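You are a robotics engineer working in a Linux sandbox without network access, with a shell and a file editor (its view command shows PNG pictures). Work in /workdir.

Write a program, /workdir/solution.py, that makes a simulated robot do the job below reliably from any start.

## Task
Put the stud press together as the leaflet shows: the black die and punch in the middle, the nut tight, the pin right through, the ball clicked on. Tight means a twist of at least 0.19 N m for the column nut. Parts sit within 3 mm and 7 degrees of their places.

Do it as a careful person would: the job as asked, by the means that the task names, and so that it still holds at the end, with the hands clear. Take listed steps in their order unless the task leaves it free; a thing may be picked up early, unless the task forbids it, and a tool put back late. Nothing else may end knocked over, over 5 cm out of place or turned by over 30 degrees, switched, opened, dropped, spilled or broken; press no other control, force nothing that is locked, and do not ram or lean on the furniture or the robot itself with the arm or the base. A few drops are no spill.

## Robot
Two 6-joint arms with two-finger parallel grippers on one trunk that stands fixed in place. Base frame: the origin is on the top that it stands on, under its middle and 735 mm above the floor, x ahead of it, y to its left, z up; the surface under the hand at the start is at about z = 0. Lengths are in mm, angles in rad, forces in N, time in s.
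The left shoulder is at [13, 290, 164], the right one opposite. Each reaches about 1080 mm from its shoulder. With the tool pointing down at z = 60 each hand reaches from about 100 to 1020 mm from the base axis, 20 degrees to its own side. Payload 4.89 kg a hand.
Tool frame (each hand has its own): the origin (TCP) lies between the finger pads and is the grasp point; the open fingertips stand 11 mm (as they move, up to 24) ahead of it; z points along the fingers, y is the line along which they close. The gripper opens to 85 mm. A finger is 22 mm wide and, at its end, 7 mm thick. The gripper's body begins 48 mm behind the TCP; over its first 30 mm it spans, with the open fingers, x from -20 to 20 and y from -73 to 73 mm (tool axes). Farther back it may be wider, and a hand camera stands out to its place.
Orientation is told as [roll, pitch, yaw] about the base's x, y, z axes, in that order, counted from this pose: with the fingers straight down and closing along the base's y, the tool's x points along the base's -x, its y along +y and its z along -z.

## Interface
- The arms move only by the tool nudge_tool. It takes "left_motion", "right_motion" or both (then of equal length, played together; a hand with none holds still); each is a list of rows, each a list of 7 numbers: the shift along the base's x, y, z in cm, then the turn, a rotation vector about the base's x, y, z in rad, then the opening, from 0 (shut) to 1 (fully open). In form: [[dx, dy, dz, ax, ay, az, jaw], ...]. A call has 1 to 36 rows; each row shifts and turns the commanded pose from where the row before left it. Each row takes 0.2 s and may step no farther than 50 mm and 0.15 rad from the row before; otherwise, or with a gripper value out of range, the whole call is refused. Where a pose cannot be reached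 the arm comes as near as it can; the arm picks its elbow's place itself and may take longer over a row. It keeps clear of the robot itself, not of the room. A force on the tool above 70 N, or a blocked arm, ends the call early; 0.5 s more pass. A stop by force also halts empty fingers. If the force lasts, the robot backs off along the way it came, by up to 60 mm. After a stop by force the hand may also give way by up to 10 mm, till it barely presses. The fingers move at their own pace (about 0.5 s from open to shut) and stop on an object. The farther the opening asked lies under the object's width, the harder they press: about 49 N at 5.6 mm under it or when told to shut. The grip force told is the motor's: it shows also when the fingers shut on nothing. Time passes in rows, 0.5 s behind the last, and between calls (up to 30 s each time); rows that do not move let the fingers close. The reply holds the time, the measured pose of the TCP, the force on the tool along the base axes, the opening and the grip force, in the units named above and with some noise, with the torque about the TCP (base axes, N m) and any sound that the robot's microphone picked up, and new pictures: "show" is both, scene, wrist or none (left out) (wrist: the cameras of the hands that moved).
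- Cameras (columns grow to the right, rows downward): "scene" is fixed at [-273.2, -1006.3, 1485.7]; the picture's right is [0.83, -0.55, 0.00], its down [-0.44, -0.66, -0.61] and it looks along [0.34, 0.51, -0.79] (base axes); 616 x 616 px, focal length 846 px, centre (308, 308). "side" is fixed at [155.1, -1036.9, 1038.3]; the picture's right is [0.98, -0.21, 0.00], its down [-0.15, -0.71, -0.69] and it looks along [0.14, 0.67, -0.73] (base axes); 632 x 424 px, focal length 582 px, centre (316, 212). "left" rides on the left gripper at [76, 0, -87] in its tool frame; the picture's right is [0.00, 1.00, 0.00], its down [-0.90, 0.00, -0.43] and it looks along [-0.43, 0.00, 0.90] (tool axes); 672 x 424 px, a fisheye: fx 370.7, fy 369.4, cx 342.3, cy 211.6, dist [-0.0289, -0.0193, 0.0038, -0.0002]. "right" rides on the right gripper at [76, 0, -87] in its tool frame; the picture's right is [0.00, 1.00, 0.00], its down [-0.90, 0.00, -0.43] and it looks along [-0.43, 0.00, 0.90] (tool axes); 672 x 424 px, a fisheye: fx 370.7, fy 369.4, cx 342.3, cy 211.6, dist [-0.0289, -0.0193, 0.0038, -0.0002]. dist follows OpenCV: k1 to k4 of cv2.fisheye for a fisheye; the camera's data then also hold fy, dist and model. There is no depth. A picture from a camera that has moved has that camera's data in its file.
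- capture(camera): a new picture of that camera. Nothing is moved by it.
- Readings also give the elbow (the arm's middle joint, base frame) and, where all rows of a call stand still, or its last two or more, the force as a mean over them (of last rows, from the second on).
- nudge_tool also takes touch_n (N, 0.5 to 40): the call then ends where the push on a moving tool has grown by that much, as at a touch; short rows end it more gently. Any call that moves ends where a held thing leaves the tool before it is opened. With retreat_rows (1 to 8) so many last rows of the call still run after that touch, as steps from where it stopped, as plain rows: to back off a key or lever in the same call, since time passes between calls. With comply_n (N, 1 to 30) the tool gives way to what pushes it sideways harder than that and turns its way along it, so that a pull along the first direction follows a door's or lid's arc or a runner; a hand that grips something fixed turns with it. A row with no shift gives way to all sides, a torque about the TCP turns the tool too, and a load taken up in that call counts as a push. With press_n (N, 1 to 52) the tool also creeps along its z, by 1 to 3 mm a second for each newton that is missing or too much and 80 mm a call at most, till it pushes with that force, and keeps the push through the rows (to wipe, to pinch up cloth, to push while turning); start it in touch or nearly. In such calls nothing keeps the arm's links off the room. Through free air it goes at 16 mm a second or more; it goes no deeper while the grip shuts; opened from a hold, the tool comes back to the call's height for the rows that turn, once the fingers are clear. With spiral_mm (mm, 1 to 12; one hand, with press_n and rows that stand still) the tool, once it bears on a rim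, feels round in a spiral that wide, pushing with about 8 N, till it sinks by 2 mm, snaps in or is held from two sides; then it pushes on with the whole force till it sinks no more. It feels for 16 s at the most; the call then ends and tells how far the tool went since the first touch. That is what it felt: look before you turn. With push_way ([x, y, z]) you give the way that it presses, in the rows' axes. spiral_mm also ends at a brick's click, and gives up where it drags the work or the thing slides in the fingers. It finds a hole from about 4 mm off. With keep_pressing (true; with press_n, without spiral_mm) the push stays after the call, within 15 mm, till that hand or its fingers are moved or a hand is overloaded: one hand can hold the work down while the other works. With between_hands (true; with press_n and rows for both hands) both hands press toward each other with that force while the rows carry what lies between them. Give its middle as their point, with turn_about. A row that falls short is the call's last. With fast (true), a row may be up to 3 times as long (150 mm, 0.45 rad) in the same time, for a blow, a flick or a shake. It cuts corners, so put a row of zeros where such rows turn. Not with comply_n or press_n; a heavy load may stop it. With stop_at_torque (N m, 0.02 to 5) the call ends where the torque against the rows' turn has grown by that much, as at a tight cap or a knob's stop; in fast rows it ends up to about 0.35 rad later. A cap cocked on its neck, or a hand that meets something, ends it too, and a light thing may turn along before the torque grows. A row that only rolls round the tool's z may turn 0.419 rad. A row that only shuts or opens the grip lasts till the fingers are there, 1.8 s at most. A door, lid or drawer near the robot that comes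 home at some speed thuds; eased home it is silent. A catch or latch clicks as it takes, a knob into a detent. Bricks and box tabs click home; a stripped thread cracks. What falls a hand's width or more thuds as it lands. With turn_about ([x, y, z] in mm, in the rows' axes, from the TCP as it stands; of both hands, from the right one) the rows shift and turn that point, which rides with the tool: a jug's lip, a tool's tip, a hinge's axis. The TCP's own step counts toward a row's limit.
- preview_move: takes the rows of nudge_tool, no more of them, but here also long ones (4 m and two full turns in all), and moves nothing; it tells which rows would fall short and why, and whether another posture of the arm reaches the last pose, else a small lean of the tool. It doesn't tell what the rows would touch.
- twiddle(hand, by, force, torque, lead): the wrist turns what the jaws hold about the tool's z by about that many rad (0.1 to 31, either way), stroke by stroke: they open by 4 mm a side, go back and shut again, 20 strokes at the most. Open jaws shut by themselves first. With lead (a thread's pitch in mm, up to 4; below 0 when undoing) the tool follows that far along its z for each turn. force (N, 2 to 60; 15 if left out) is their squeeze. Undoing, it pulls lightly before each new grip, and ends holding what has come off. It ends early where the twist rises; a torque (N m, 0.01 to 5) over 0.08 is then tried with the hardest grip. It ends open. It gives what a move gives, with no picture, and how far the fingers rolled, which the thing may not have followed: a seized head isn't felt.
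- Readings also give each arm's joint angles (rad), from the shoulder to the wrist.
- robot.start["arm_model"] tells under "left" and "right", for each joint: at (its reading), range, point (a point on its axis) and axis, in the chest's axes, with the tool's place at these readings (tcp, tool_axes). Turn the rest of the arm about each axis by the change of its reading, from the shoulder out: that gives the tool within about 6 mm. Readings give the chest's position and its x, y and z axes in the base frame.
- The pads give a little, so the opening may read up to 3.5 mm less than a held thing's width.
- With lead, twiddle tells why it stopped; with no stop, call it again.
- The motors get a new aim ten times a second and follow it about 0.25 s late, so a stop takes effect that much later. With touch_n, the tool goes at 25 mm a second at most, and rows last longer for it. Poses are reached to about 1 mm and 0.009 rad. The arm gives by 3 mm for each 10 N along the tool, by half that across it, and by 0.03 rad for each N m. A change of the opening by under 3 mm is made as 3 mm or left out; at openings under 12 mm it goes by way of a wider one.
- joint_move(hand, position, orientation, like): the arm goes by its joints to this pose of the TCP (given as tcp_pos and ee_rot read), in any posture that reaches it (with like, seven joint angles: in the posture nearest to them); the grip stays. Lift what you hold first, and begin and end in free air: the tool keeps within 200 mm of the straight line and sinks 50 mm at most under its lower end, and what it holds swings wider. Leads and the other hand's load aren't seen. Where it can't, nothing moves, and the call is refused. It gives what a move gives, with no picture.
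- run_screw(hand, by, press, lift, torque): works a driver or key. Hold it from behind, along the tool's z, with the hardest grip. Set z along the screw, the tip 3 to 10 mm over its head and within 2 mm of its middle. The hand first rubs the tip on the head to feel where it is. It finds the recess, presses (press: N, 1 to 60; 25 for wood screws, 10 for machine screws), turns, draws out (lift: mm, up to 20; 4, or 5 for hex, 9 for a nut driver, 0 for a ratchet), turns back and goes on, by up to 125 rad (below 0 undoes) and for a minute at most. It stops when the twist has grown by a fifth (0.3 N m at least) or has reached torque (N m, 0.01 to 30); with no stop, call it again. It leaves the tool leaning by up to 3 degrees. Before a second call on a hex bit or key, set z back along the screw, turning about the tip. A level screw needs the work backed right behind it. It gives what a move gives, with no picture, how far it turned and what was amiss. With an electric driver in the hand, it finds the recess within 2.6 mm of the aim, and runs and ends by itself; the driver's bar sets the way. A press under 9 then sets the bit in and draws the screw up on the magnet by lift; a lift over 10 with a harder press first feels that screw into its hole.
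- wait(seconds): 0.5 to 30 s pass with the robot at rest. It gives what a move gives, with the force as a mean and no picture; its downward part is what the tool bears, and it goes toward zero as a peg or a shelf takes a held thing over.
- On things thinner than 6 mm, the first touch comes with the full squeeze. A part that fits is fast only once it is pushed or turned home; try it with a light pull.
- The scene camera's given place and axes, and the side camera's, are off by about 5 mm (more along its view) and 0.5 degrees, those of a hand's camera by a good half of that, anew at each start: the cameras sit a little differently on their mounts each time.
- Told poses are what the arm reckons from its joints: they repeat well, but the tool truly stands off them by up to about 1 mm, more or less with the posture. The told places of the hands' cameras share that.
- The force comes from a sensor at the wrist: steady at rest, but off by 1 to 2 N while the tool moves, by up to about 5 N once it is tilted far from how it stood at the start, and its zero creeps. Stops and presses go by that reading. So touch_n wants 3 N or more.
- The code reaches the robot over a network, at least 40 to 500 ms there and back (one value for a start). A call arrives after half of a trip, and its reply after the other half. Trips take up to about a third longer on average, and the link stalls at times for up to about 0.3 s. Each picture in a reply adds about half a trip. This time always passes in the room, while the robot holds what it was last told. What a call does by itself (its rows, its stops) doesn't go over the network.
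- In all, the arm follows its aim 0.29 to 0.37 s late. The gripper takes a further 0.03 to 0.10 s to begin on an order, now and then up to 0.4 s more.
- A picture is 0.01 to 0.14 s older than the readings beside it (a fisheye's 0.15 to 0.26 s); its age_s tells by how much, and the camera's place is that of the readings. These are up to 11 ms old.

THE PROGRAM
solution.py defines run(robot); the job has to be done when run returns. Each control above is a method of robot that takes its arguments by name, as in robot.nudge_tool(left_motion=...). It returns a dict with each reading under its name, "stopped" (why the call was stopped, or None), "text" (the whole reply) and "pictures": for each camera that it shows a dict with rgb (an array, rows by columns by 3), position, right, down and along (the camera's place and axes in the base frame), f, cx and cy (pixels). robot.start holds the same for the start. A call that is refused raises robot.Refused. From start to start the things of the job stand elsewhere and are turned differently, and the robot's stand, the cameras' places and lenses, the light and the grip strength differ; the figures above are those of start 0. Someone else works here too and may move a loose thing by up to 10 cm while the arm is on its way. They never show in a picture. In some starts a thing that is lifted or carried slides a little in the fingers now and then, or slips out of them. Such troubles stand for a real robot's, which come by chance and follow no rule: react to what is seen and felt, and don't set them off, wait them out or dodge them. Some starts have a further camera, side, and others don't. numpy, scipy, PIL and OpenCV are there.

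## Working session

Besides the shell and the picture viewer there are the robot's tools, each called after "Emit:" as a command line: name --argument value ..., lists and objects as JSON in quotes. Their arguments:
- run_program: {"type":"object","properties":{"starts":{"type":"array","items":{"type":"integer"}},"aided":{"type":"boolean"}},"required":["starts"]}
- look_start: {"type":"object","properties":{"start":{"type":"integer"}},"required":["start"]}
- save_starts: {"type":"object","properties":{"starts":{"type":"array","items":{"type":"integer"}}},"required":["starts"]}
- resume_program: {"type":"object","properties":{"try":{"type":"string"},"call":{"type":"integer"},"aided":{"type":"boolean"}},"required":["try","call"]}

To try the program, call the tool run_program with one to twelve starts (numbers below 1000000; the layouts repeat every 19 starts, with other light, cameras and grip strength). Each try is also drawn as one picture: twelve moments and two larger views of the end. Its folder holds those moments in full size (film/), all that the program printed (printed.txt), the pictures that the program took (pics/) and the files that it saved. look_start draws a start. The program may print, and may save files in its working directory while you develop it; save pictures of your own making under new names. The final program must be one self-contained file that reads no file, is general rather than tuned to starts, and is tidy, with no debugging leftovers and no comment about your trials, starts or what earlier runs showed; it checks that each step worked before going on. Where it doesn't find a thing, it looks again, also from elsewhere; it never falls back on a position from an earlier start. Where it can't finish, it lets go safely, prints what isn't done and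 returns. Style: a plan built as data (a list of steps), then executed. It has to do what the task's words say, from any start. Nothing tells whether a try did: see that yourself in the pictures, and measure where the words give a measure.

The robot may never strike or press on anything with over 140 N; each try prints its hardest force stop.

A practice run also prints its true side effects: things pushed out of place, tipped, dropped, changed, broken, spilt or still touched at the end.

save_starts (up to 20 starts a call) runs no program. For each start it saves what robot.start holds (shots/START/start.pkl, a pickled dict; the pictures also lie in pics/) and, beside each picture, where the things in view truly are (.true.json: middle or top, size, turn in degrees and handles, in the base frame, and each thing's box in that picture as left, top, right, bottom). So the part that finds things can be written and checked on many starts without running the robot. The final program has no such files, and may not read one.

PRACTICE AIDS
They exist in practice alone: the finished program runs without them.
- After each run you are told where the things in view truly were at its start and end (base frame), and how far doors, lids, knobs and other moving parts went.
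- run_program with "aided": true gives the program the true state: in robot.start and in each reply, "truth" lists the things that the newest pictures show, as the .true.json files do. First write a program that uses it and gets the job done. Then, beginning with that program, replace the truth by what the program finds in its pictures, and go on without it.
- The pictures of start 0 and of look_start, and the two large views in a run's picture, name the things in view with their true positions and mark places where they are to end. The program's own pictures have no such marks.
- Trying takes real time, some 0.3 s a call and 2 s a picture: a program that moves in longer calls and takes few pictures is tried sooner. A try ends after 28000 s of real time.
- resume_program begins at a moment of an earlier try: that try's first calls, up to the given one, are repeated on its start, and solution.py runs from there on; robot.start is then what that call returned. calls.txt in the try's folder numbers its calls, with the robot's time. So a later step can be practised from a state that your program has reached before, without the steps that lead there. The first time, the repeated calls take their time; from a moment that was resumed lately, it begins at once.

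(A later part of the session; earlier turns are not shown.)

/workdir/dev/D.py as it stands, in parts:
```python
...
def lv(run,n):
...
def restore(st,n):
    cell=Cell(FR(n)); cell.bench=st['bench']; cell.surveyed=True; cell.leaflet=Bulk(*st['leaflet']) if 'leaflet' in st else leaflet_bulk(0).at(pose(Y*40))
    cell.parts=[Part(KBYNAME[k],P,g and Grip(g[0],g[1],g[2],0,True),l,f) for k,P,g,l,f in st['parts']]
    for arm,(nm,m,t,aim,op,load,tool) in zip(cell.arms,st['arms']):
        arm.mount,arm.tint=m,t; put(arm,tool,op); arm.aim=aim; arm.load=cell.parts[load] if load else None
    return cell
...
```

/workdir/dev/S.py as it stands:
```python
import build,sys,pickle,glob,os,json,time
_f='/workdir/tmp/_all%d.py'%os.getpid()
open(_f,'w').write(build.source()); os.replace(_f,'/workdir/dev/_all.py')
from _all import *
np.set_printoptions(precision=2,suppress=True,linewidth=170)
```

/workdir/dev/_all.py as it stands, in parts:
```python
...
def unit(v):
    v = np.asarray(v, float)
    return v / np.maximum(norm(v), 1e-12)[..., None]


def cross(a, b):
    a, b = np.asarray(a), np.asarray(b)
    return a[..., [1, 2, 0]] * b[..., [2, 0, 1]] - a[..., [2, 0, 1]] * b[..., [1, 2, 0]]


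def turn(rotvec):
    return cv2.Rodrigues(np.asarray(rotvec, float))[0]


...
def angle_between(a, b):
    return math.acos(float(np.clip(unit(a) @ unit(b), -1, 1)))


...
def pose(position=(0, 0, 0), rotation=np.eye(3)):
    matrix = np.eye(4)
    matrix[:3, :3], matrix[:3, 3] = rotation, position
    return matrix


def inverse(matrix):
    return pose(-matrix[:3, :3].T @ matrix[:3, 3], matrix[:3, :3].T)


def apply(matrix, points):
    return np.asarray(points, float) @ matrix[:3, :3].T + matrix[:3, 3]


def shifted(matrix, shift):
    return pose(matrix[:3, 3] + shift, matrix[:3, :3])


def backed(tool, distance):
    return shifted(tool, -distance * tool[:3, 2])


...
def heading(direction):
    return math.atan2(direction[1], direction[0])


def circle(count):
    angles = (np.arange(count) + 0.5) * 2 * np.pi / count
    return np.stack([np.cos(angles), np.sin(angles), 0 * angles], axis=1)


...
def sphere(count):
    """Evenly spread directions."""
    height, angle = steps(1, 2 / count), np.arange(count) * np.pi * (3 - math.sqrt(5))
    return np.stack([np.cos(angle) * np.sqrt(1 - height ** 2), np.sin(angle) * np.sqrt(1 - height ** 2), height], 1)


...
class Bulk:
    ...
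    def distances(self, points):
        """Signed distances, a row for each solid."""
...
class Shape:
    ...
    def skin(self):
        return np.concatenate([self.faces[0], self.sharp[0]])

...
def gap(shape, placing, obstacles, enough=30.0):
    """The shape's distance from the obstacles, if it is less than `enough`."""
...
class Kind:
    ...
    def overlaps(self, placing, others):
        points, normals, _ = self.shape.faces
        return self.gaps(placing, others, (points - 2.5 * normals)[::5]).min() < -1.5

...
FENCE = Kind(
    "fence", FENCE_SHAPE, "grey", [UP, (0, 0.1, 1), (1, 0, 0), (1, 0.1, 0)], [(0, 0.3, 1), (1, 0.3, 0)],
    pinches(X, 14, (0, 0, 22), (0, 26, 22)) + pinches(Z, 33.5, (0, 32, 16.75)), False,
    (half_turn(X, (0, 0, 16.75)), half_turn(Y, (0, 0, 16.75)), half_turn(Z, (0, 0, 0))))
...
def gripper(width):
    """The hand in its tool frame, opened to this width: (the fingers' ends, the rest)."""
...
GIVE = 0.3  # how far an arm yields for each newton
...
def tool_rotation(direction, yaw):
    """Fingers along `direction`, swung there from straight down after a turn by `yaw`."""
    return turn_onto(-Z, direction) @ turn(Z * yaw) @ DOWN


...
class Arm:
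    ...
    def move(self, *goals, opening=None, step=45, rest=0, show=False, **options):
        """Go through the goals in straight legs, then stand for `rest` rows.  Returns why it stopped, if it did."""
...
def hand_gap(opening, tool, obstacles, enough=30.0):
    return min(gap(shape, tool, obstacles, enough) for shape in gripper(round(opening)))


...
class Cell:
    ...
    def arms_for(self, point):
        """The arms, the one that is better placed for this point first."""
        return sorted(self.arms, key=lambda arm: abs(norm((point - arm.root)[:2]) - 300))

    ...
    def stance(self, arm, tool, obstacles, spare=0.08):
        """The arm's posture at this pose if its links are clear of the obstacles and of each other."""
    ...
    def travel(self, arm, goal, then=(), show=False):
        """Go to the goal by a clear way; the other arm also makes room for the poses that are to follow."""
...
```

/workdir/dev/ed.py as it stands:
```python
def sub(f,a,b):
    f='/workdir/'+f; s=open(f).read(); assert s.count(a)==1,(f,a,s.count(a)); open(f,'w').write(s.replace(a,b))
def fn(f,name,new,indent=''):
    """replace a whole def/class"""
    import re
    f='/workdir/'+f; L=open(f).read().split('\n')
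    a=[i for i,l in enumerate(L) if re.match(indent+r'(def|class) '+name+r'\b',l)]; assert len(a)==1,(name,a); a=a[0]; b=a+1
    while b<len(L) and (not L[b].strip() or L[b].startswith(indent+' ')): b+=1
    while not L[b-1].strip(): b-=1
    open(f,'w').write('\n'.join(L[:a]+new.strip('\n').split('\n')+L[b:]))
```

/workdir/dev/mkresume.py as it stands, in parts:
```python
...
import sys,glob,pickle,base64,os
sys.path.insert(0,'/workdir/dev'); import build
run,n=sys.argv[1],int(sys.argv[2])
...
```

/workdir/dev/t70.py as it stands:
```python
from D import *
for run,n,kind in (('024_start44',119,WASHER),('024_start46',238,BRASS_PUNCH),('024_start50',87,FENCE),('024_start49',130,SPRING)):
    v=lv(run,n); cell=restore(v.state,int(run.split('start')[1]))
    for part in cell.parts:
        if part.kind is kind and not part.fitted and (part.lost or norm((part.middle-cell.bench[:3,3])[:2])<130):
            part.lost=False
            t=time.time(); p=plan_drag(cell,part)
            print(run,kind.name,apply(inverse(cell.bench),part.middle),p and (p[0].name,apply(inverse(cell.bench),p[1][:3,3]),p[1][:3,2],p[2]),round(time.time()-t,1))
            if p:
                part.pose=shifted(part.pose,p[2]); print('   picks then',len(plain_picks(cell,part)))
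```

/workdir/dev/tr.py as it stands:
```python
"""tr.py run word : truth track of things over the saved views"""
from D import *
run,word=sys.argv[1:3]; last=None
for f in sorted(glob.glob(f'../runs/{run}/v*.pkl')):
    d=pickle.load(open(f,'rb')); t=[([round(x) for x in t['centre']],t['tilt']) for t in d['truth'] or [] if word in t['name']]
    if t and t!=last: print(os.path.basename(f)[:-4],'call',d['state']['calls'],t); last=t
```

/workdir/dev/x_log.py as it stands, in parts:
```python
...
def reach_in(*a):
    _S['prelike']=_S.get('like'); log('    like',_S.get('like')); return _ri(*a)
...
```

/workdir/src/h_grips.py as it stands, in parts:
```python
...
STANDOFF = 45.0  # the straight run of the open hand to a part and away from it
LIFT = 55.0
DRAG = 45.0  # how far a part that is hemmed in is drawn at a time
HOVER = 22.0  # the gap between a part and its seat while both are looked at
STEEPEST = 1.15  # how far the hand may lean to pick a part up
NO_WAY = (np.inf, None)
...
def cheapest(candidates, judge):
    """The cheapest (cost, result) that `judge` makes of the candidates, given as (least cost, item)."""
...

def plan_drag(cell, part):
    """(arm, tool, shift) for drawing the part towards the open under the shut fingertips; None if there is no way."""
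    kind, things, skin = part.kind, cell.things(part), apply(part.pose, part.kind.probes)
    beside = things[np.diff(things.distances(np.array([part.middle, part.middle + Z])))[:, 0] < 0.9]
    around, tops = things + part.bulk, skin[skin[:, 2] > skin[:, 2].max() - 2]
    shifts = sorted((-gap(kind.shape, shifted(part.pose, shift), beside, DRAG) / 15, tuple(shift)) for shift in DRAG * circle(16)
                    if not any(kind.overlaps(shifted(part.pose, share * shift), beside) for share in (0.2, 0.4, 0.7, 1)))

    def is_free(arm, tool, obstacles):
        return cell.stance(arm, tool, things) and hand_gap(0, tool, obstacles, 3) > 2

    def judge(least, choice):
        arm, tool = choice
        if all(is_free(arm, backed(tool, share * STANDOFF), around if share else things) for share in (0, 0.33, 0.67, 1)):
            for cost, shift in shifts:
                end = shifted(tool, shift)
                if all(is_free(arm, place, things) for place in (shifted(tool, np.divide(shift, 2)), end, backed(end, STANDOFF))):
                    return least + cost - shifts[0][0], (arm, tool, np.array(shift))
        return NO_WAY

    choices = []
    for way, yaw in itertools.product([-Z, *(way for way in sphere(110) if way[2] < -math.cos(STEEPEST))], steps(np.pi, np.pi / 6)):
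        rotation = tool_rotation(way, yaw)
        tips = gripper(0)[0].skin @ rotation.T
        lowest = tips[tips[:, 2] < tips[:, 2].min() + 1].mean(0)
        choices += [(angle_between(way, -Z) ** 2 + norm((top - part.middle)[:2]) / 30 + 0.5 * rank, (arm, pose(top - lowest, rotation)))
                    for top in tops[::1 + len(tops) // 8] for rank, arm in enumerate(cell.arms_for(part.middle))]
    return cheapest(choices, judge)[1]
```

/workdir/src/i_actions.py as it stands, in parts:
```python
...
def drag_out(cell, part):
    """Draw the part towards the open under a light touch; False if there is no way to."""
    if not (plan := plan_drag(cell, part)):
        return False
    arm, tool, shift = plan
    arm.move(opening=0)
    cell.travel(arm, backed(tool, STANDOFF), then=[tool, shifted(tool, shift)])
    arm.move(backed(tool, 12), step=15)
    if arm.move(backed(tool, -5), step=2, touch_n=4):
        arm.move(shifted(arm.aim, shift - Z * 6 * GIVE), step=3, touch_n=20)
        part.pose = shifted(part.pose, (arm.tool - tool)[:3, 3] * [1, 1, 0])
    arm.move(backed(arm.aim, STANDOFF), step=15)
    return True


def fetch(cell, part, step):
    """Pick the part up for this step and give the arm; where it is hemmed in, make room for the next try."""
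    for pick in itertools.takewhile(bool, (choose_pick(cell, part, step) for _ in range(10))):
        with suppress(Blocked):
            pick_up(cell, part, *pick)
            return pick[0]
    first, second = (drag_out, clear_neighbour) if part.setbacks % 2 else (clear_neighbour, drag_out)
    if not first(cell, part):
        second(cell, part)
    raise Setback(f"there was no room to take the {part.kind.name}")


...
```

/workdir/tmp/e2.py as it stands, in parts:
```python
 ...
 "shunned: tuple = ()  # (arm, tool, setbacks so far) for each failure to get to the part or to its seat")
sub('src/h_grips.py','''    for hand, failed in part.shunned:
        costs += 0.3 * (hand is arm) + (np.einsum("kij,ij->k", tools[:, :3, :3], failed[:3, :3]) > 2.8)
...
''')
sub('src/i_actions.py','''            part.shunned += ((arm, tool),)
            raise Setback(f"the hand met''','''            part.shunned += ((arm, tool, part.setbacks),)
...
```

```bash
cd /workdir && cut -c1-200 runs/026_start44/log.txt | head -40; ls runs/026_start44 | head -30
```

```text
 1024 #0 == STEP 5 washer rss 91
 1033 #2 examine washer ['v001', 'v002'] [446.7 -24.4 31.7] moved 0.15 tilt 0 [0.82] cpu1.3
 1033 #2 choose_pick NONE cpu2.4
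 1046 #6     touch off [438.6 -19.5 62.2] F [0.8 1.3 0.2] w 0.00 stopped in row 9 (right hand): the force on the tool changed 
 1050 #7     touch off [446.6 25.2 60.2] F [0.6 0.9 -0.1] w 0.00  
 1052 #8 drag_out washer True [446.7 -24.4 31.7] [454.3 20.7 31.7] cpu0.7
 1082 #15 examine washer ['v005', 'v006'] [446.8 -24.4 31.6] moved 0.68 tilt 0 [0.84] cpu1.1
 1082 #15 examine washer ['v005', 'v006'] [446.8 -24.4 31.6] moved 45.75 tilt 0 [0.84] cpu2.2
 1082 #15 choose_pick NONE cpu1.7
 1094 #19     touch off [441.8 -21.2 61.8] F [-0.7 -0.2 1.4] w 0.00 stopped in row 9 (right hand): the force on the tool changed 
 1098 #20     touch off [449.6 24.0 59.9] F [-0.4 0.4 0.2] w 0.00  
 1100 #21 drag_out washer True [446.8 -24.4 31.6] [454.7 20.6 31.6] cpu0.3
 1130 #28 examine washer ['v009', 'v010'] [446.8 -24.6 31.6] moved 0.30 tilt 0 [0.83] cpu1.2
 1130 #28 examine washer ['v009', 'v010'] [446.8 -24.6 31.6] moved 45.85 tilt 0 [0.83] cpu2.1
 1130 #28 choose_pick NONE cpu1.9
 1143 #32     touch off [435.8 -17.2 61.9] F [-0.2 0.4 1.5] w 0.00 stopped in row 8 (right hand): the force on the tool changed 
 1147 #33     touch off [443.6 27.3 60.4] F [0.1 -0.4 0.3] w 0.00  
 1148 #34 drag_out washer True [446.8 -24.6 31.6] [454.8 20.2 31.6] cpu0.7
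 1179 #41 examine washer ['v013', 'v014'] [446.7 -24.8 31.5] moved 0.63 tilt 0 [0.81] cpu1.4
 1179 #41 examine washer ['v013', 'v014'] [446.7 -24.8 31.5] moved 45.76 tilt 0 [0.81] cpu2.4
 1179 #41 choose_pick NONE cpu2.5
 1192 #45     touch off [434.8 -17.5 61.7] F [0.2 0.1 1.0] w 0.00 stopped in row 8 (right hand): the force on the tool changed 
 1196 #46     touch off [443.2 27.2 60.6] F [-0.2 0.3 0.3] w 0.00  
 1198 #47 drag_out washer True [446.7 -24.8 31.5] [454.5 20.2 31.5] cpu0.9
 1229 #54 examine washer ['v017', 'v018'] [446.8 -24.5 31.6] moved 0.45 tilt 0 [0.82] cpu1.5
 1229 #54 examine washer ['v017', 'v018'] [446.8 -24.5 31.6] moved 45.42 tilt 0 [0.82] cpu2.7
 1229 #54 choose_pick NONE cpu2.3
 1242 #58     touch off [442.9 -20.9 61.8] F [0.1 0.4 1.7] w 0.00 stopped in row 9 (right hand): the force on the tool changed 
 1246 #59     touch off [450.3 23.7 60.1] F [0.0 -0.3 0.2] w 0.00  
 1247 #60 drag_out washer True [446.8 -24.5 31.6] [454.3 20.6 31.6] cpu0.4
 1278 #67 examine washer ['v021', 'v022'] [446.9 -24.6 31.5] moved 0.35 tilt 0 [0.84] cpu1.5
 1278 #67 examine washer ['v021', 'v022'] [446.9 -24.6 31.5] moved 45.88 tilt 0 [0.84] cpu2.8
 1278 #67 choose_pick NONE cpu2.4
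 1292 #71     touch off [454.4 -14.5 61.9] F [0.1 -0.4 1.1] w 0.00 stopped in row 9 (right hand): the force on the tool changed 
 1296 #72     touch off [461.4 29.6 60.6] F [-0.4 -0.4 0.5] w 0.00  
 1297 #73 drag_out washer True [446.9 -24.6 31.5] [454.2 20.2 31.5] cpu0.8
 1328 #80 examine washer ['v025', 'v026'] [446.9 -24.6 31.6] moved 0.44 tilt 0 [0.83] cpu1.5
 1328 #80 examine washer ['v025', 'v026'] [446.9 -24.6 31.6] moved 45.39 tilt 0 [0.83] cpu2.7
 1328 #80 choose_pick NONE cpu2.3
 1341 #84     touch off [450.1 -20.8 62.1] F [0.0 -0.1 1.6] w 0.00 stopped in row 8 (right hand): the force on the tool changed 
calls.txt
film
film.png
log.txt
pics
printed.txt
solution.py
state05.pkl
v001_examine_washer.pkl
v002_examine_washer.pkl
v003_examine_washer.pkl
v004_examine_washer.pkl
v005_examine_washer.pkl
v006_examine_washer.pkl
v007_examine_washer.pkl
v008_examine_washer.pkl
v009_examine_washer.pkl
v010_examine_washer.pkl
v011_examine_washer.pkl
v012_examine_washer.pkl
v013_examine_washer.pkl
v014_examine_washer.pkl
v015_examine_washer.pkl
v016_examine_washer.pkl
v017_examine_washer.pkl
v018_examine_washer.pkl
v019_examine_washer.pkl
v020_examine_washer.pkl
v021_examine_washer.pkl
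v022_examine_washer.pkl
```

```bash
cd /workdir && python3 - <<'E'
import sys; sys.path.insert(0,'/workdir/dev')
from ed import *
sub('src/i_actions.py','''        arm.move(shifted(arm.aim, shift - Z * 6 * GIVE), step=3, touch_n=20)
''','''        pressing = shifted(arm.aim, -Z * 8 * GIVE)
        arm.move(pressing, shifted(pressing, shift), step=3, touch_n=25)
''')
E
python3 dev/mkresume.py 024_start44 113 1
```

```text
call 190
```

Emit:
resume_program --try "024_start44" --call 190 --aided true

```text
start 44: the program ran to its end; ended at 1382 s after 96 calls; force stops 1, the hardest at 70 N; side effects: none; picture: runs/027_start44/film.png
truly, at the start (base frame, mm): edge fence middle [233.0, 98.0, 28.0], turned 100.0 degrees; press head middle [352.0, 160.0, 48.0], turned 102.0 degrees; thick washer middle [330.0, 285.0, 23.0], turned -90.0 degrees; stud die middle [264.0, -298.0, 24.0], turned -171.0 degrees; return spring middle [391.0, -262.0, 23.0], turned 123.0 degrees; stud punch middle [355.0, -295.0, 43.0], turned -90.0 degrees; eyelet die middle [262.0, -382.0, 24.0], turned 162.0 degrees; return spring middle [534.0, -386.0, 23.0], turned -170.0 degrees; eyelet punch middle [348.0, -343.0, 43.0], turned 75.0 degrees; stud die middle [279.0, -180.0, 24.0], turned -14.0 degrees; return spring middle [275.0, -447.0, 23.0], turned -107.0 degrees; stud punch middle [345.0, -204.0, 43.0], turned 31.0 degrees; press lever middle [467.0, -270.0, 58.0], turned -90.0 degrees; pivot pin middle [449.0, -394.0, 27.0], turned 21.0 degrees; column nut middle [445.0, 323.0, 19.0], turned -142.0 degrees; handle ball middle [604.0, 297.0, 15.0], turned 83.0 degrees
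truly, at the end (base frame, mm): edge fence middle [378.0, -59.0, 46.0], turned 90.0 degrees; press head middle [404.0, -60.0, 122.0], turned -90.0 degrees; thick washer middle [448.0, -20.0, 33.0], turned -128.0 degrees; stud die middle [345.0, -112.0, 44.0], turned -144.0 degrees; return spring middle [391.0, -262.0, 23.0], turned 123.0 degrees; stud punch middle [355.0, -295.0, 43.0], turned -90.0 degrees; eyelet die middle [345.0, -60.0, 44.0], turned -167.0 degrees; return spring middle [534.0, -386.0, 23.0], turned -170.0 degrees; eyelet punch middle [348.0, -343.0, 43.0], turned 75.0 degrees; stud die middle [345.0, -8.0, 44.0], turned 5.0 degrees; return spring middle [275.0, -447.0, 23.0], turned -107.0 degrees; stud punch middle [345.0, -204.0, 43.0], turned 31.0 degrees; press lever middle [467.0, -270.0, 58.0], turned -90.0 degrees; pivot pin middle [449.0, -394.0, 27.0], turned 6.0 degrees; column nut middle [445.0, 323.0, 19.0], turned -142.0 degrees; handle ball middle [604.0, 297.0, 15.0], turned 83.0 degrees
Setback: there was no room to take the washer.
Setback: there was no room to take the washer.
Setback: there was no room to take the washer.
Setback: there was no room to take the washer.
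Setback: there was no room to take the washer.
Setback: there was no room to take the washer.
Setback: there was no room to take the washer.
Setback: there was no room to take the washer.
Not in place: washer, nut, spring, spring, spring, brass punch, black punch, brass punch, lever, pin, ball.
```

```bash
cd /workdir && grep -v "examine\|choose" runs/027_start44/log.txt | cut -c1-220 | head -40; cd dev; python3 v.py 027_start44 1 2 5 6 -s 330 2>&1 | tail -3
```

```text
 1024 #0 == STEP 5 washer rss 91
 1045 #6     touch off [441.8 -20.9 62.1] F [-0.4 0.6 1.5] w 0.00 stopped in row 9 (right hand): the force on the tool changed 
 1049 #7     touch off [450.8 22.9 59.4] F [-0.6 0.1 0.1] w 0.00  
 1051 #8 drag_out washer True [446.7 -24.5 31.6] [455.9 19.5 31.6] cpu0.4
 1095 #19     touch off [441.7 -21.3 61.9] F [-0.1 0.0 0.9] w 0.00 stopped in row 8 (right hand): the force on the tool changed 
 1099 #20     touch off [450.3 22.5 59.4] F [-0.4 -0.3 0.4] w 0.00  
 1100 #21 drag_out washer True [447.0 -24.2 31.7] [456.4 20.0 31.7] cpu0.4
 1144 #32     touch off [455.6 -14.0 62.0] F [-0.1 0.3 1.6] w 0.00 stopped in row 9 (right hand): the force on the tool changed 
 1149 #33     touch off [465.0 29.9 59.2] F [-0.4 0.0 0.7] w 0.00  
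 1150 #34 drag_out washer True [447.1 -23.4 31.7] [456.9 21.0 31.7] cpu0.8
 1194 #45     touch off [443.4 -19.9 62.0] F [-0.4 0.5 1.6] w 0.00 stopped in row 9 (right hand): the force on the tool changed 
 1198 #46     touch off [452.4 23.8 59.3] F [-0.4 0.1 0.3] w 0.00  
 1200 #47 drag_out washer True [447.2 -23.1 31.6] [456.3 20.7 31.6] cpu0.4
 1244 #58     touch off [442.5 -17.7 62.0] F [0.0 0.2 1.3] w 0.00 stopped in row 9 (right hand): the force on the tool changed 
 1248 #59     touch off [451.2 25.3 59.8] F [-0.1 -0.1 0.3] w 0.00  
 1249 #60 drag_out washer True [447.5 -22.4 31.6] [456.4 21.9 31.6] cpu0.4
 1293 #71     touch off [443.4 -19.1 62.0] F [-0.3 0.1 0.9] w 0.00 stopped in row 9 (right hand): the force on the tool changed 
 1295 #72     touch off [445.3 -6.9 61.5] F [-0.6 0.0 0.9] w 0.00 stopped in row 8 (right hand): the force on the tool passed  
 1297 #73 drag_out washer True [447.2 -21.7 31.6] [449.1 -10.1 31.6] cpu0.4
 1322 #79     touch off [443.3 -18.2 62.0] F [-0.6 -0.3 1.0] w 0.00 stopped in row 9 (right hand): the force on the tool changed 
 1326 #80     touch off [452.4 25.2 59.6] F [-0.5 -0.4 0.7] w 0.00  
 1328 #81 drag_out washer True [447.4 -21.6 31.7] [456.4 22.2 31.7] cpu0.4
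 1371 #92     touch off [443.8 -18.5 62.0] F [-0.4 -0.4 1.5] w 0.00 stopped in row 8 (right hand): the force on the tool changed 
 1376 #93     touch off [452.4 25.1 59.4] F [-0.4 -0.7 0.6] w 0.00  
 1377 #94 drag_out washer True [447.4 -21.5 31.6] [456.4 22.1 31.6] cpu0.4
 1382 #96 END
```

View /workdir/tmp/o.png

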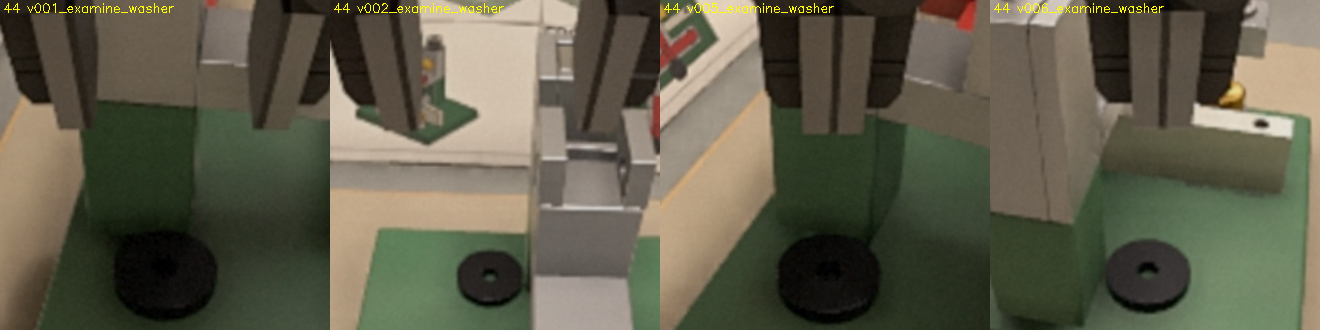

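```bash
cd /workdir && python3 - <<'E'
import sys; sys.path.insert(0,'/workdir/dev')
from ed import *
sub('src/h_grips.py','DRAG = 45.0  # how far a part that is hemmed in is drawn at a time','SHOVE = 45.0  # how far a part that is hemmed in is pushed at a time')
fn('src/h_grips.py','plan_drag','''
def shoves(skin, way):
    """Costs and poses of the shut hand that stands just behind a part, given by its skin, to push it this way."""
    low, high = skin[:, 2].min(), skin[:, 2].max()
    directions = [-Z, *(direction for direction in sphere(110) if direction[2] < -math.cos(STEEPEST))]
    for height in np.linspace(low + 2.5, high - 3.5, 3):
        upper = skin[skin[:, 2] > height]
        spot = np.array([*upper.mean(0)[:2], height])
        spot += way * ((upper - spot) @ way)[abs((upper - spot) @ cross(Z, way)) < 14].min(initial=0)
        for direction, quarter in itertools.product(directions, range(4)):
            rotation = tool_rotation(direction, heading(way) + quarter * np.pi / 2)
            tips = gripper(0)[0].skin @ rotation.T
            lowest = tips[tips[:, 2] < tips[:, 2].min() + 1].mean(0)
            ahead = ((tips - lowest) @ way)[tips[:, 2] < lowest[2] + high - height].max()
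            yield angle_between(direction, -Z) ** 2 + (height - low) / 30, pose(spot - lowest - way * (ahead + 4), rotation)


def plan_shove(cell, part):
    """(arm, tool, shift) for pushing the part towards the open with the shut fingers; None if there is no way."""
    kind, things, choices = part.kind, cell.things(part), []
    beside = things[np.diff(things.distances(np.array([part.middle, part.middle + Z])))[:, 0] < 0.9]

    def judge(least, choice):
        arm, tool, shift = choice
        places = [(backed(tool, share * STANDOFF), things + part.bulk) for share in (0, 0.33, 0.67, 1)]
        places += [(backed(shifted(tool, share * shift), back), things) for share, back in ((0.5, 0), (1, 0), (1, STANDOFF))]
        free = all(hand_gap(0, place, obstacles, 3) > 1.5 and cell.stance(arm, place, things) for place, obstacles in places)
        return (least, choice) if free else NO_WAY

    for way in circle(16) @ turn(Z * np.pi / 16):
        if not any(kind.overlaps(shifted(part.pose, share * SHOVE * way), beside) for share in (0.2, 0.4, 0.7, 1)):
            room = gap(kind.shape, shifted(part.pose, SHOVE * way), beside, SHOVE)
            choices += [(cost - room / 15 + 0.5 * rank, (arm, tool, (SHOVE + 4) * way))
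                        for cost, tool in shoves(apply(part.pose, kind.probes), way)
                        for rank, arm in enumerate(cell.arms_for(part.middle))]
    return cheapest(choices, judge)[1]
''')
fn('src/i_actions.py','drag_out','''
def shove_out(cell, part):
    """Push the part slowly towards the open; False if there is no way to."""
    if not (plan := plan_shove(cell, part)):
        return False
    arm, tool, shift = plan
    arm.move(opening=0)
    cell.travel(arm, backed(tool, STANDOFF), then=[tool, shifted(tool, shift)])
    reach_in(arm, tool, part)
    arm.move(shifted(arm.aim, shift), step=2, touch_n=10)
    part.pose = shifted(part.pose, (arm.tool - tool)[:3, 3])
    arm.move(backed(shifted(arm.aim, -3 * unit(shift)), STANDOFF), step=15)
    return True
''')
sub('src/i_actions.py','(drag_out, clear_neighbour) if part.setbacks % 2 else (clear_neighbour, drag_out)','(shove_out, clear_neighbour) if part.setbacks % 2 else (clear_neighbour, shove_out)')
E
sed -i 's/drag_out/shove_out/g' dev/x_log.py; cd dev; sed -i 's/plan_drag/plan_shove/' t70.py; python3 t70.py
```

```text
024_start44 washer [101.37  35.71  31.28] ('right', array([75.11, 36.15, 55.42]), array([-0.09, -0.69, -0.72]), array([45.27, 18.75,  0.  ])) 3.7
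   picks then 1
024_start46 brass punch [ 10.23 -72.54  54.61] None 11.4
024_start50 fence [-54.14  53.39  19.6 ] ('left', array([-19.24, 148.76,  45.32]), array([-0.17,  0.16, -0.97]), array([-18.75, -45.27,   0.  ])) 3.1
   picks then 1
024_start49 spring [-43.86  10.8   22.82] ('left', array([-31.12,   4.17,  57.79]), array([ 0.21,  0.28, -0.94]), array([-49.,  -0.,   0.])) 1.3
   picks then 2
```

```bash
cd /workdir && python3 dev/mkresume.py 024_start44 113 1
```

```text
call 190
```

Emit:
resume_program --try "024_start44" --call 190 --aided true

```text
start 44: the program ran to its end; ended at 1100 s after 23 calls; force stops 0; side effects: none; picture: runs/028_start44/film.png
truly, at the start (base frame, mm): edge fence middle [233.0, 98.0, 28.0], turned 100.0 degrees; press head middle [352.0, 160.0, 48.0], turned 102.0 degrees; thick washer middle [330.0, 285.0, 23.0], turned -90.0 degrees; stud die middle [264.0, -298.0, 24.0], turned -171.0 degrees; return spring middle [391.0, -262.0, 23.0], turned 123.0 degrees; stud punch middle [355.0, -295.0, 43.0], turned -90.0 degrees; eyelet die middle [262.0, -382.0, 24.0], turned 162.0 degrees; return spring middle [534.0, -386.0, 23.0], turned -170.0 degrees; eyelet punch middle [348.0, -343.0, 43.0], turned 75.0 degrees; stud die middle [279.0, -180.0, 24.0], turned -14.0 degrees; return spring middle [275.0, -447.0, 23.0], turned -107.0 degrees; stud punch middle [345.0, -204.0, 43.0], turned 31.0 degrees; press lever middle [467.0, -270.0, 58.0], turned -90.0 degrees; pivot pin middle [449.0, -394.0, 27.0], turned 21.0 degrees; column nut middle [445.0, 323.0, 19.0], turned -142.0 degrees; handle ball middle [604.0, 297.0, 15.0], turned 83.0 degrees
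truly, at the end (base frame, mm): edge fence middle [378.0, -59.0, 46.0], turned 90.0 degrees; press head middle [404.0, -60.0, 122.0], turned -90.0 degrees; thick washer middle [458.0, -60.0, 160.0], turned -51.0 degrees; stud die middle [345.0, -112.0, 44.0], turned -144.0 degrees; return spring middle [391.0, -262.0, 23.0], turned 123.0 degrees; stud punch middle [355.0, -295.0, 43.0], turned -90.0 degrees; eyelet die middle [345.0, -60.0, 44.0], turned -167.0 degrees; return spring middle [534.0, -386.0, 23.0], turned -170.0 degrees; eyelet punch middle [348.0, -343.0, 43.0], turned 75.0 degrees; stud die middle [345.0, -8.0, 44.0], turned 5.0 degrees; return spring middle [275.0, -447.0, 23.0], turned -107.0 degrees; stud punch middle [345.0, -204.0, 43.0], turned 31.0 degrees; press lever middle [467.0, -270.0, 58.0], turned -90.0 degrees; pivot pin middle [449.0, -394.0, 27.0], turned 6.0 degrees; column nut middle [445.0, 323.0, 19.0], turned -142.0 degrees; handle ball middle [604.0, 297.0, 15.0], turned 83.0 degrees
Setback: there was no room to take the washer.
Not in place: nut, spring, spring, spring, brass punch, black punch, brass punch, lever, pin, ball.
```

```bash
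cd /workdir && cut -c1-200 runs/028_start44/log.txt | head -40; python3 dev/mkresume.py 024_start50 87 3;  grep -n "examine fence" runs/024_start50/log.txt | cut -c1-150
```

```text
 1024 #0 == STEP 5 washer rss 91
 1033 #2 examine washer ['v001', 'v002'] [446.7 -24.4 31.6] moved 0.17 tilt 0 [0.82] cpu1.3
 1033 #2 choose_pick NONE cpu2.4
 1045 #4     like 0.29
 1048 #6 reach_in corr [0.1 -0.1 -0.2] miss [0.3 0.2 0.5]  cpu0.0
 1054 #7     touch off [465.4 -3.6 56.2] F [0.3 0.4 0.1] w 0.00  
 1055 #8 shove_out washer True [446.7 -24.4 31.6] [491.7 -4.0 32.1] cpu3.9
 1066 #10 examine washer ['v003', 'v004'] [491.6 -10.0 26.4] moved 8.23 tilt 52 [0.82] cpu1.0
 1066 #10 choose_pick right lean 20 w 33.20 cost 1.15 mid [7.0 0.0 21.6] rel 45 cpu0.7
 1075 #12     like 0.90
 1079 #14 reach_in corr [-0.2 -0.0 0.1] miss [-0.4 0.0 -0.2]  cpu0.0
 1083 #16 pick_up width 33.70 F [0.4 0.9 -0.7] cpu0.1
 1088 #17 measure_hold v006 d [-1.2 0.4 0.0] rot 0.50 sup 0.81 cpu0.1
 1088 #17 line_up drift [-1.1 -1.1 0.4 4.5] short 2.00 lean 45 yaw 0.79 cpu0.3
 1092 #19     touch off [0.0 0.2 -0.0] F [-3.1 -2.8 0.0] w 33.70  
 1096 #21 is_seated washer True ['v007'] like 0.88 off [-0.0 0.2 -0.3] drift [0.1 0.8 -0.1 -7.1] cpu0.1
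 1100 #23 END
call 183
35:  244 #73 examine fence ['v039', 'v040'] [182.1 241.7 25.3] moved 1.28 tilt 7 [0.86] cpu2.0
43:  322 #87 examine fence ['v044', 'v045'] [290.4 41.3 18.2] moved 1.28 tilt 90 [0.71] cpu12.1
44:  322 #87 examine fence ['v044', 'v045'] [290.4 41.3 18.2] moved 119.90 tilt 90 [0.71] cpu44.1
52:  420 #103 examine fence ['v051', 'v052'] [290.4 41.4 18.3] moved 2.71 tilt 90 [0.75] cpu10.9
60:  489 #119 examine fence ['v058', 'v059'] [290.4 41.5 19.1] moved 1.51 tilt 88 [0.81] cpu11.1
68:  581 #135 examine fence ['v065', 'v066'] [290.6 41.5 18.2] moved 3.45 tilt 90 [0.77] cpu9.2
76:  671 #151 examine fence ['v072', 'v073'] [290.7 41.7 19.1] moved 1.79 tilt 92 [0.85] cpu10.1
84:  760 #167 examine fence ['v079', 'v080'] [290.5 41.5 19.1] moved 2.11 tilt 93 [0.83] cpu7.9
92:  848 #183 examine fence ['v086', 'v087'] [290.4 41.3 18.2] moved 2.99 tilt 90 [0.77] cpu7.5
```

```bash
cd /workdir && python3 dev/mkresume.py 024_start50 87 6
```

```text
call 183
```

Emit:
resume_program --try "024_start50" --call 183 --aided true

```text
start 50: the program ran to its end; ended at 1783 s after 191 calls; force stops 0; side effects: none; picture: runs/029_start50/film.png
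truly, at the start (base frame, mm): edge fence middle [182.0, 242.0, 25.0], turned 134.0 degrees; press head middle [368.0, 202.0, 48.0], turned -162.0 degrees; thick washer middle [330.0, 335.0, 23.0], turned -90.0 degrees; stud die middle [251.0, -226.0, 24.0], turned -3.0 degrees; return spring middle [411.0, -315.0, 23.0], turned 134.0 degrees; stud punch middle [334.0, -241.0, 43.0], turned 129.0 degrees; eyelet die middle [193.0, -305.0, 13.0], turned -84.0 degrees; return spring middle [433.0, -450.0, 8.0], turned 178.0 degrees; eyelet punch middle [344.0, -342.0, 43.0], turned 13.0 degrees; stud die middle [216.0, -140.0, 24.0], turned -60.0 degrees; return spring middle [220.0, -390.0, 23.0], turned 63.0 degrees; stud punch middle [283.0, -113.0, 43.0], turned -5.0 degrees; press lever middle [557.0, -336.0, 53.0], turned 82.0 degrees; pivot pin middle [449.0, -344.0, 27.0], turned 24.0 degrees; column nut middle [386.0, 389.0, 19.0], turned -129.0 degrees; handle ball middle [499.0, 369.0, 26.0], turned -94.0 degrees
truly, at the end (base frame, mm): edge fence middle [289.0, 41.0, 18.0], turned 87.0 degrees; press head middle [435.0, 221.0, 48.0], turned -118.0 degrees; thick washer middle [330.0, 335.0, 23.0], turned -90.0 degrees; stud die middle [344.0, -61.0, 44.0], turned -40.0 degrees; return spring middle [411.0, -315.0, 23.0], turned 134.0 degrees; stud punch middle [334.0, -241.0, 43.0], turned 129.0 degrees; eyelet die middle [344.0, -9.0, 44.0], turned 139.0 degrees; return spring middle [433.0, -450.0, 8.0], turned 178.0 degrees; eyelet punch middle [344.0, -342.0, 43.0], turned 13.0 degrees; stud die middle [344.0, 43.0, 44.0], turned -50.0 degrees; return spring middle [220.0, -390.0, 23.0], turned 63.0 degrees; stud punch middle [475.0, -220.0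, 43.0], turned -39.0 degrees; press lever middle [557.0, -336.0, 53.0], turned 82.0 degrees; pivot pin middle [449.0, -344.0, 27.0], turned 6.0 degrees; column nut middle [386.0, 389.0, 19.0], turned -129.0 degrees; handle ball middle [499.0, 369.0, 26.0], turned -94.0 degrees
Setback: out of its seat again: brass die, black die, brass die.
Setback: there was no room to take the fence.
Setback: there was no room to take the fence.
Setback: there was no room to take the fence.
Setback: there was no room to take the fence.
Setback: there was no room to take the fence.
Setback: there was no room to take the fence.
Setback: there was no room to take the fence.
Setback: there was no room to take the fence.
Not in place: fence, head, washer, nut, spring, spring, spring, brass punch, black punch, brass punch, lever, pin, ball.
```

```bash
cd /workdir && grep -v "like \|line_up\|measure_hold\|reach_in" runs/029_start50/log.txt | cut -c1-170 | head -60
```

```text
  848 #0 == STEP 3 fence rss 91
  884 #9 !! carry_out (Step(kind=Kind(name='brass die', shape=<<run_path>.Shape object at 0x7f38e58358b0>, paint='yellow',
  884 #9 == STEP 0 brass die rss 123
  915 #16 examine brass die ['v011', 'v012'] [281.5 -83.1 21.7] moved 2.38 tilt 90 [0.76] cpu1.0
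  915 #16 examine brass die ['v011', 'v012'] [281.5 -83.1 21.7] moved 140.99 tilt 90 [0.76] cpu3.2
  915 #16 choose_pick right lean 3 w 8 cost 1.22 mid [-14.8 -0.0 18.8] rel 90 cpu4.2
  936 #22 pick_up width 9.70 F [0.2 0.5 -1.6] cpu0.1
  957 #31 hand_over left width 21.60 [329.5 39.9 191.7] 41 cpu0.4
  973 #36     touch off [-0.4 0.6 13.7] F [-0.7 -0.4 0.7] w 21.60 stopped in row 5 (left hand): the force on the tool changed  
  980 #37     spiral off [-0.8 2.0 0.9] F [-0.8 -1.6 1.8] w 21.60 stopped in row 3 (left hand): it sank and bears again, or is 
  984 #39 == STEP 1 black die rss 220
 1004 #43 examine black die ['v017', 'v018', 'v019'] [340.9 -5.3 52.4] moved 10.17 tilt 25 [0.67] cpu7.6
 1004 #43 choose_pick right lean 25 w 21.20 cost 0.40 mid [0.0 -0.0 27.8] rel 0 cpu0.4
 1025 #49 pick_up width 21.60 F [0.4 -0.6 -1.7] cpu0.1
 1035 #54     touch off [0.1 0.1 -0.5] F [0.5 0.4 0.5] w 21.60 stopped in row 12 (right hand): the force on the tool change 
 1039 #56 == STEP 2 brass die rss 221
 1068 #62 examine brass die ['v026', 'v027'] [241.1 9.3 20.4] moved 2.25 tilt 65 [0.74] cpu0.9
 1068 #62 examine brass die ['v026', 'v027'] [241.1 9.3 20.4] moved 126.60 tilt 65 [0.74] cpu2.8
 1068 #62 choose_pick left lean 35 w 21.20 cost 1.10 mid [-4.8 -0.0 31.0] rel 30 cpu1.9
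 1084 #68 pick_up width 22.00 F [2.2 -0.4 -0.4] cpu0.1
 1096 #73     touch off [-0.3 0.3 8.5] F [-1.7 -0.5 2.5] w 22.00 stopped in row 8 (left hand): the force on the tool changed  
 1101 #74     spiral off [-0.2 0.5 -5.7] F [-1.4 -0.2 3.3] w 22.00 stopped in row 3 (left hand): it sank and bears again, or is 
 1116 #79 == STEP 3 fence rss 225
 1129 #82 examine fence ['v035', 'v036'] [290.4 41.4 18.2] moved 0.78 tilt 90 [0.73] cpu6.3
 1129 #82 choose_pick NONE cpu1.0
 1157 #88     touch off [-39.9 168.7 -29.4] F [-2.0 -1.8 5.7] w 0.00 stopped in row 21 (left hand): the force on the tool changed 
 1159 #89 shove_out fence True [290.4 41.4 18.2] [276.5 8.1 19.8] cpu3.1
 1180 #93 examine fence ['v039', 'v040'] [290.4 41.2 19.0] moved 0.83 tilt 93 [0.86] cpu6.4
 1180 #93 examine fence ['v039', 'v040'] [290.4 41.2 19.0] moved 35.95 tilt 93 [0.86] cpu11.9
 1180 #93 choose_pick NONE cpu1.0
 1194 #95 examine head ['v041', 'v042'] [435.0 220.8 47.6] moved 0.33 tilt 0 [0.68] cpu31.2
 1239 #101 pick_up width 36.70 F [-1.1 -0.8 -4.3] cpu0.1
 1248 #105 put_down [435.1 220.4 122.6] cpu0.1
 1255 #107 examine head ['v044', 'v045'] [435.8 220.4 47.6] moved 0.73 tilt 0 [0.69] cpu43.0
 1294 #109 examine fence ['v046', 'v047'] [290.4 41.2 18.1] moved 3.49 tilt 90 [0.76] cpu5.9
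 1294 #109 choose_pick NONE cpu1.0
 1318 #114     touch off [-38.7 172.3 -29.6] F [-2.0 -2.0 5.0] w 0.00 stopped in row 19 (left hand): the force on the tool changed 
 1320 #115 shove_out fence True [290.4 41.2 18.1] [277.7 11.7 19.6] cpu3.1
 1341 #119 examine fence ['v050', 'v051'] [289.8 40.7 19.0] moved 0.87 tilt 92 [0.81] cpu6.5
 1341 #119 examine fence ['v050', 'v051'] [289.8 40.7 19.0] moved 31.43 tilt 92 [0.81] cpu12.0
 1341 #119 choose_pick NONE cpu1.0
 1355 #121 examine head ['v052', 'v053'] [435.7 220.6 47.4] moved 0.81 tilt 0 [0.69] cpu29.1
 1400 #127 pick_up width 37.10 F [-1.0 -0.9 -4.2] cpu0.1
 1408 #131 put_down [434.9 220.5 122.5] cpu0.1
 1415 #133 examine head ['v055', 'v056'] [434.9 220.6 47.4] moved 0.59 tilt 0 [0.69] cpu51.4
 1452 #135 examine fence ['v057', 'v058'] [290.1 40.6 19.1] moved 1.68 tilt 92 [0.83] cpu5.8
 1452 #135 choose_pick NONE cpu0.9
 1476 #140     touch off [-46.2 156.4 -28.2] F [-0.9 2.2 4.9] w 0.00  
 1478 #141 shove_out fence True [290.1 40.6 19.1] [270.5 -4.2 20.1] cpu3.0
 1510 #147 examine fence ['v061', 'v062'] [290.1 40.7 18.2] moved 1.84 tilt 90 [0.74] cpu5.8
 1510 #147 examine fence ['v061', 'v062'] [290.1 40.7 18.2] moved 49.07 tilt 90 [0.74] cpu13.6
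 1510 #147 choose_pick NONE cpu1.0
 1526 #149 examine head ['v063', 'v064'] [434.8 220.5 47.5] moved 0.74 tilt 0 [0.68] cpu25.3
 1566 #155 pick_up width 36.70 F [-1.4 -0.9 -5.6] cpu0.1
 1574 #159 put_down [435.0 220.9 122.8] cpu0.1
 1581 #161 examine head ['v066', 'v067'] [435.4 220.2 47.6] moved 0.71 tilt 0 [0.69] cpu51.4
 1619 #163 examine fence ['v068', 'v069'] [290.2 40.8 19.1] moved 1.89 tilt 93 [0.88] cpu6.9
 1619 #163 choose_pick NONE cpu1.0
 1644 #168     touch off [-46.4 156.8 -28.2] F [-0.8 2.4 4.5] w 0.00  
 1645 #169 shove_out fence True [290.2 40.8 19.1] [270.3 -3.8 20.1] cpu3.1
```

```bash
cd /workdir/dev && python3 v.py 029_start50 35 36 39 40 -s 420 -dots 2>&1 | tail -3; python3 tr.py 029_start50 fence | tail -8
```

```text
v001_look_over_fence call 1 [([290, 41, 18], 90)]
v048_examine_fence call 116 [([289, 41, 18], 90)]
```

View /workdir/tmp/o.png

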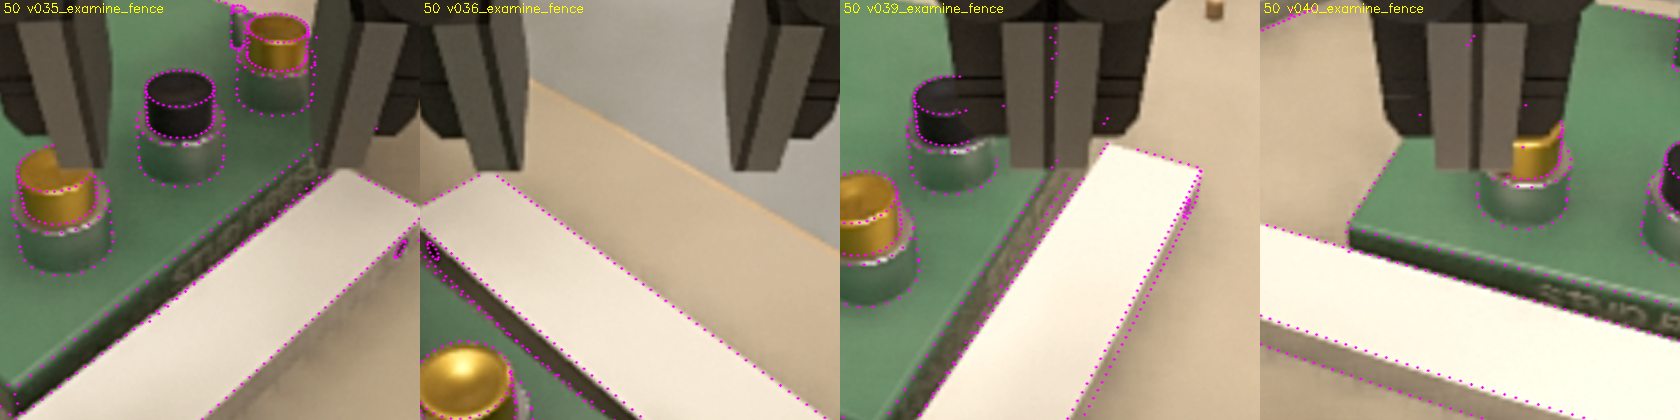

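```bash
cd /workdir/dev && cat > t71.py <<'E'
from D import *
for n in (36,62):
    v=lv('029_start50',n+1); cell=restore(v.state,50)
    part=[p for p in cell.parts if p.kind is FENCE][0]
    arm,tool,shift=plan_shove(cell,part); B=inverse(cell.bench)
    print(apply(B,part.middle),part.pose[:3,:3],apply(B,tool[:3,3]),tool[:3,:3],shift,sep='\n')
    for s in np.linspace(0,1,6):
        T=shifted(tool,s*shift); print(round(s,1),hand_gap(0,T,part.bulk),hand_gap(0,T,cell.things(part)),apply(T,gripper(0)[0].skin)[:,2].min())
E
python3 t71.py
```

```text
[-68.33  17.53  19.69]
[[ 0.    0.04 -1.  ]
 [-0.    1.    0.04]
 [ 1.   -0.    0.  ]]
[-39.78  17.72  47.83]
[[-0.  1.  0.]
 [ 1.  0.  0.]
 [ 0.  0. -1.]]
[-49.  -0.   0.]
0.0 3.5000000000000604 2.1870668633145556 23.273183006435765
0.2 -3.4999999999999467 7.2256308994562595 23.273183006435765
0.4 -3.4999999999999623 12.187066863314556 23.273183006435765
0.6 -3.4999999999999774 12.187066863314556 23.273183006435765
0.8 -3.499999999999984 12.187066863314556 23.273183006435765
1.0 -3.499999999999985 12.187066863314556 23.273183006435765
[-54.8   50.2   18.13]
[[-0.   -0.04  1.  ]
 [ 0.   -1.   -0.04]
 [ 1.    0.    0.  ]]
[-54.77 -51.24  38.27]
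[[-0. -1.  0.]
 [-1.  0.  0.]
 [ 0.  0. -1.]]
[ 0. 49.  0.]
0.0 4.020996363489289 2.627181541882713 13.713297685003923
0.2 -5.333333333333466 2.627181541882713 13.713297685003923
0.4 -5.333333333333465 2.627181541882713 13.713297685003923
0.6 -5.3333333333334645 2.627181541882713 13.713297685003923
0.8 -5.333333333333464 2.627181541882713 13.713297685003923
1.0 -5.33333333333346 2.627181541882713 13.713297685003923
```

```bash
cd /workdir/dev && sed -i 's/for n in (36,62):/for n in (39,49,60):/' t71.py && sed -i 's/v=lv(.029_start50.,n+1)/v=lv("029_start50",n+2)/' t71.py && python3 t71.py
```

```text
[-54.44  50.67  18.96]
[[-0.05  0.04 -1.  ]
 [ 0.    1.    0.04]
 [ 1.    0.   -0.05]]
[-22.01 140.87  49.49]
[[-0.9   0.39 -0.17]
 [ 0.37  0.92  0.16]
 [ 0.22  0.08 -0.97]]
[-18.75 -45.27   0.  ]
0.0 4.317441514165166 11.69137568901034 22.77749183213155
0.2 -0.46555876159705 11.69137568901034 22.77749183213155
0.4 -1.2620226333487965 10.62219383012421 22.77749183213155
0.6 -2.0584865051005394 3.142627099603469 22.77749183213155
0.8 -2.8549503768522824 2.4645580992034835 22.77749183213155
1.0 -3.3667395471229664 2.4216352462346147 22.77749183213155
[-54.66  50.11  18.1 ]
[[ 0.   -0.04  1.  ]
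 [-0.   -1.   -0.04]
 [ 1.   -0.   -0.  ]]
[-54.63 -51.34  38.24]
[[-0. -1.  0.]
 [-1.  0.  0.]
 [ 0.  0. -1.]]
[ 0. 49.  0.]
0.0 4.019343696323176 2.5977174285704407 13.68383357169165
0.2 -5.333333333333373 2.5977174285704407 13.68383357169165
0.4 -5.333333333333462 2.5977174285704407 13.68383357169165
0.6 -5.333333333333469 2.5977174285704407 13.68383357169165
0.8 -5.333333333333477 2.5977174285704407 13.68383357169165
1.0 -5.333333333333485 2.5977174285704407 13.68383357169165
[-56.6   50.55  18.24]
[[ 0.   -0.05  1.  ]
 [-0.   -1.   -0.05]
 [ 1.   -0.   -0.  ]]
[-21.67 146.28  39.97]
[[-0.9   0.39 -0.17]
 [ 0.37  0.92  0.16]
 [ 0.22  0.08 -0.97]]
[-18.75 -45.27   0.  ]
0.0 4.1540283338017705 2.167688705026227 13.253804848147436
0.2 -2.1530944039676836 2.167688705026227 13.253804848147436
0.4 -6.178440634411181 2.167688705026227 13.253804848147436
0.6 -6.987757968363326 2.167688705026227 13.253804848147436
0.8 -6.987757968363328 1.7861853115922448 13.253804848147436
1.0 -6.987757968363331 1.7098503024663363 13.253804848147436
```

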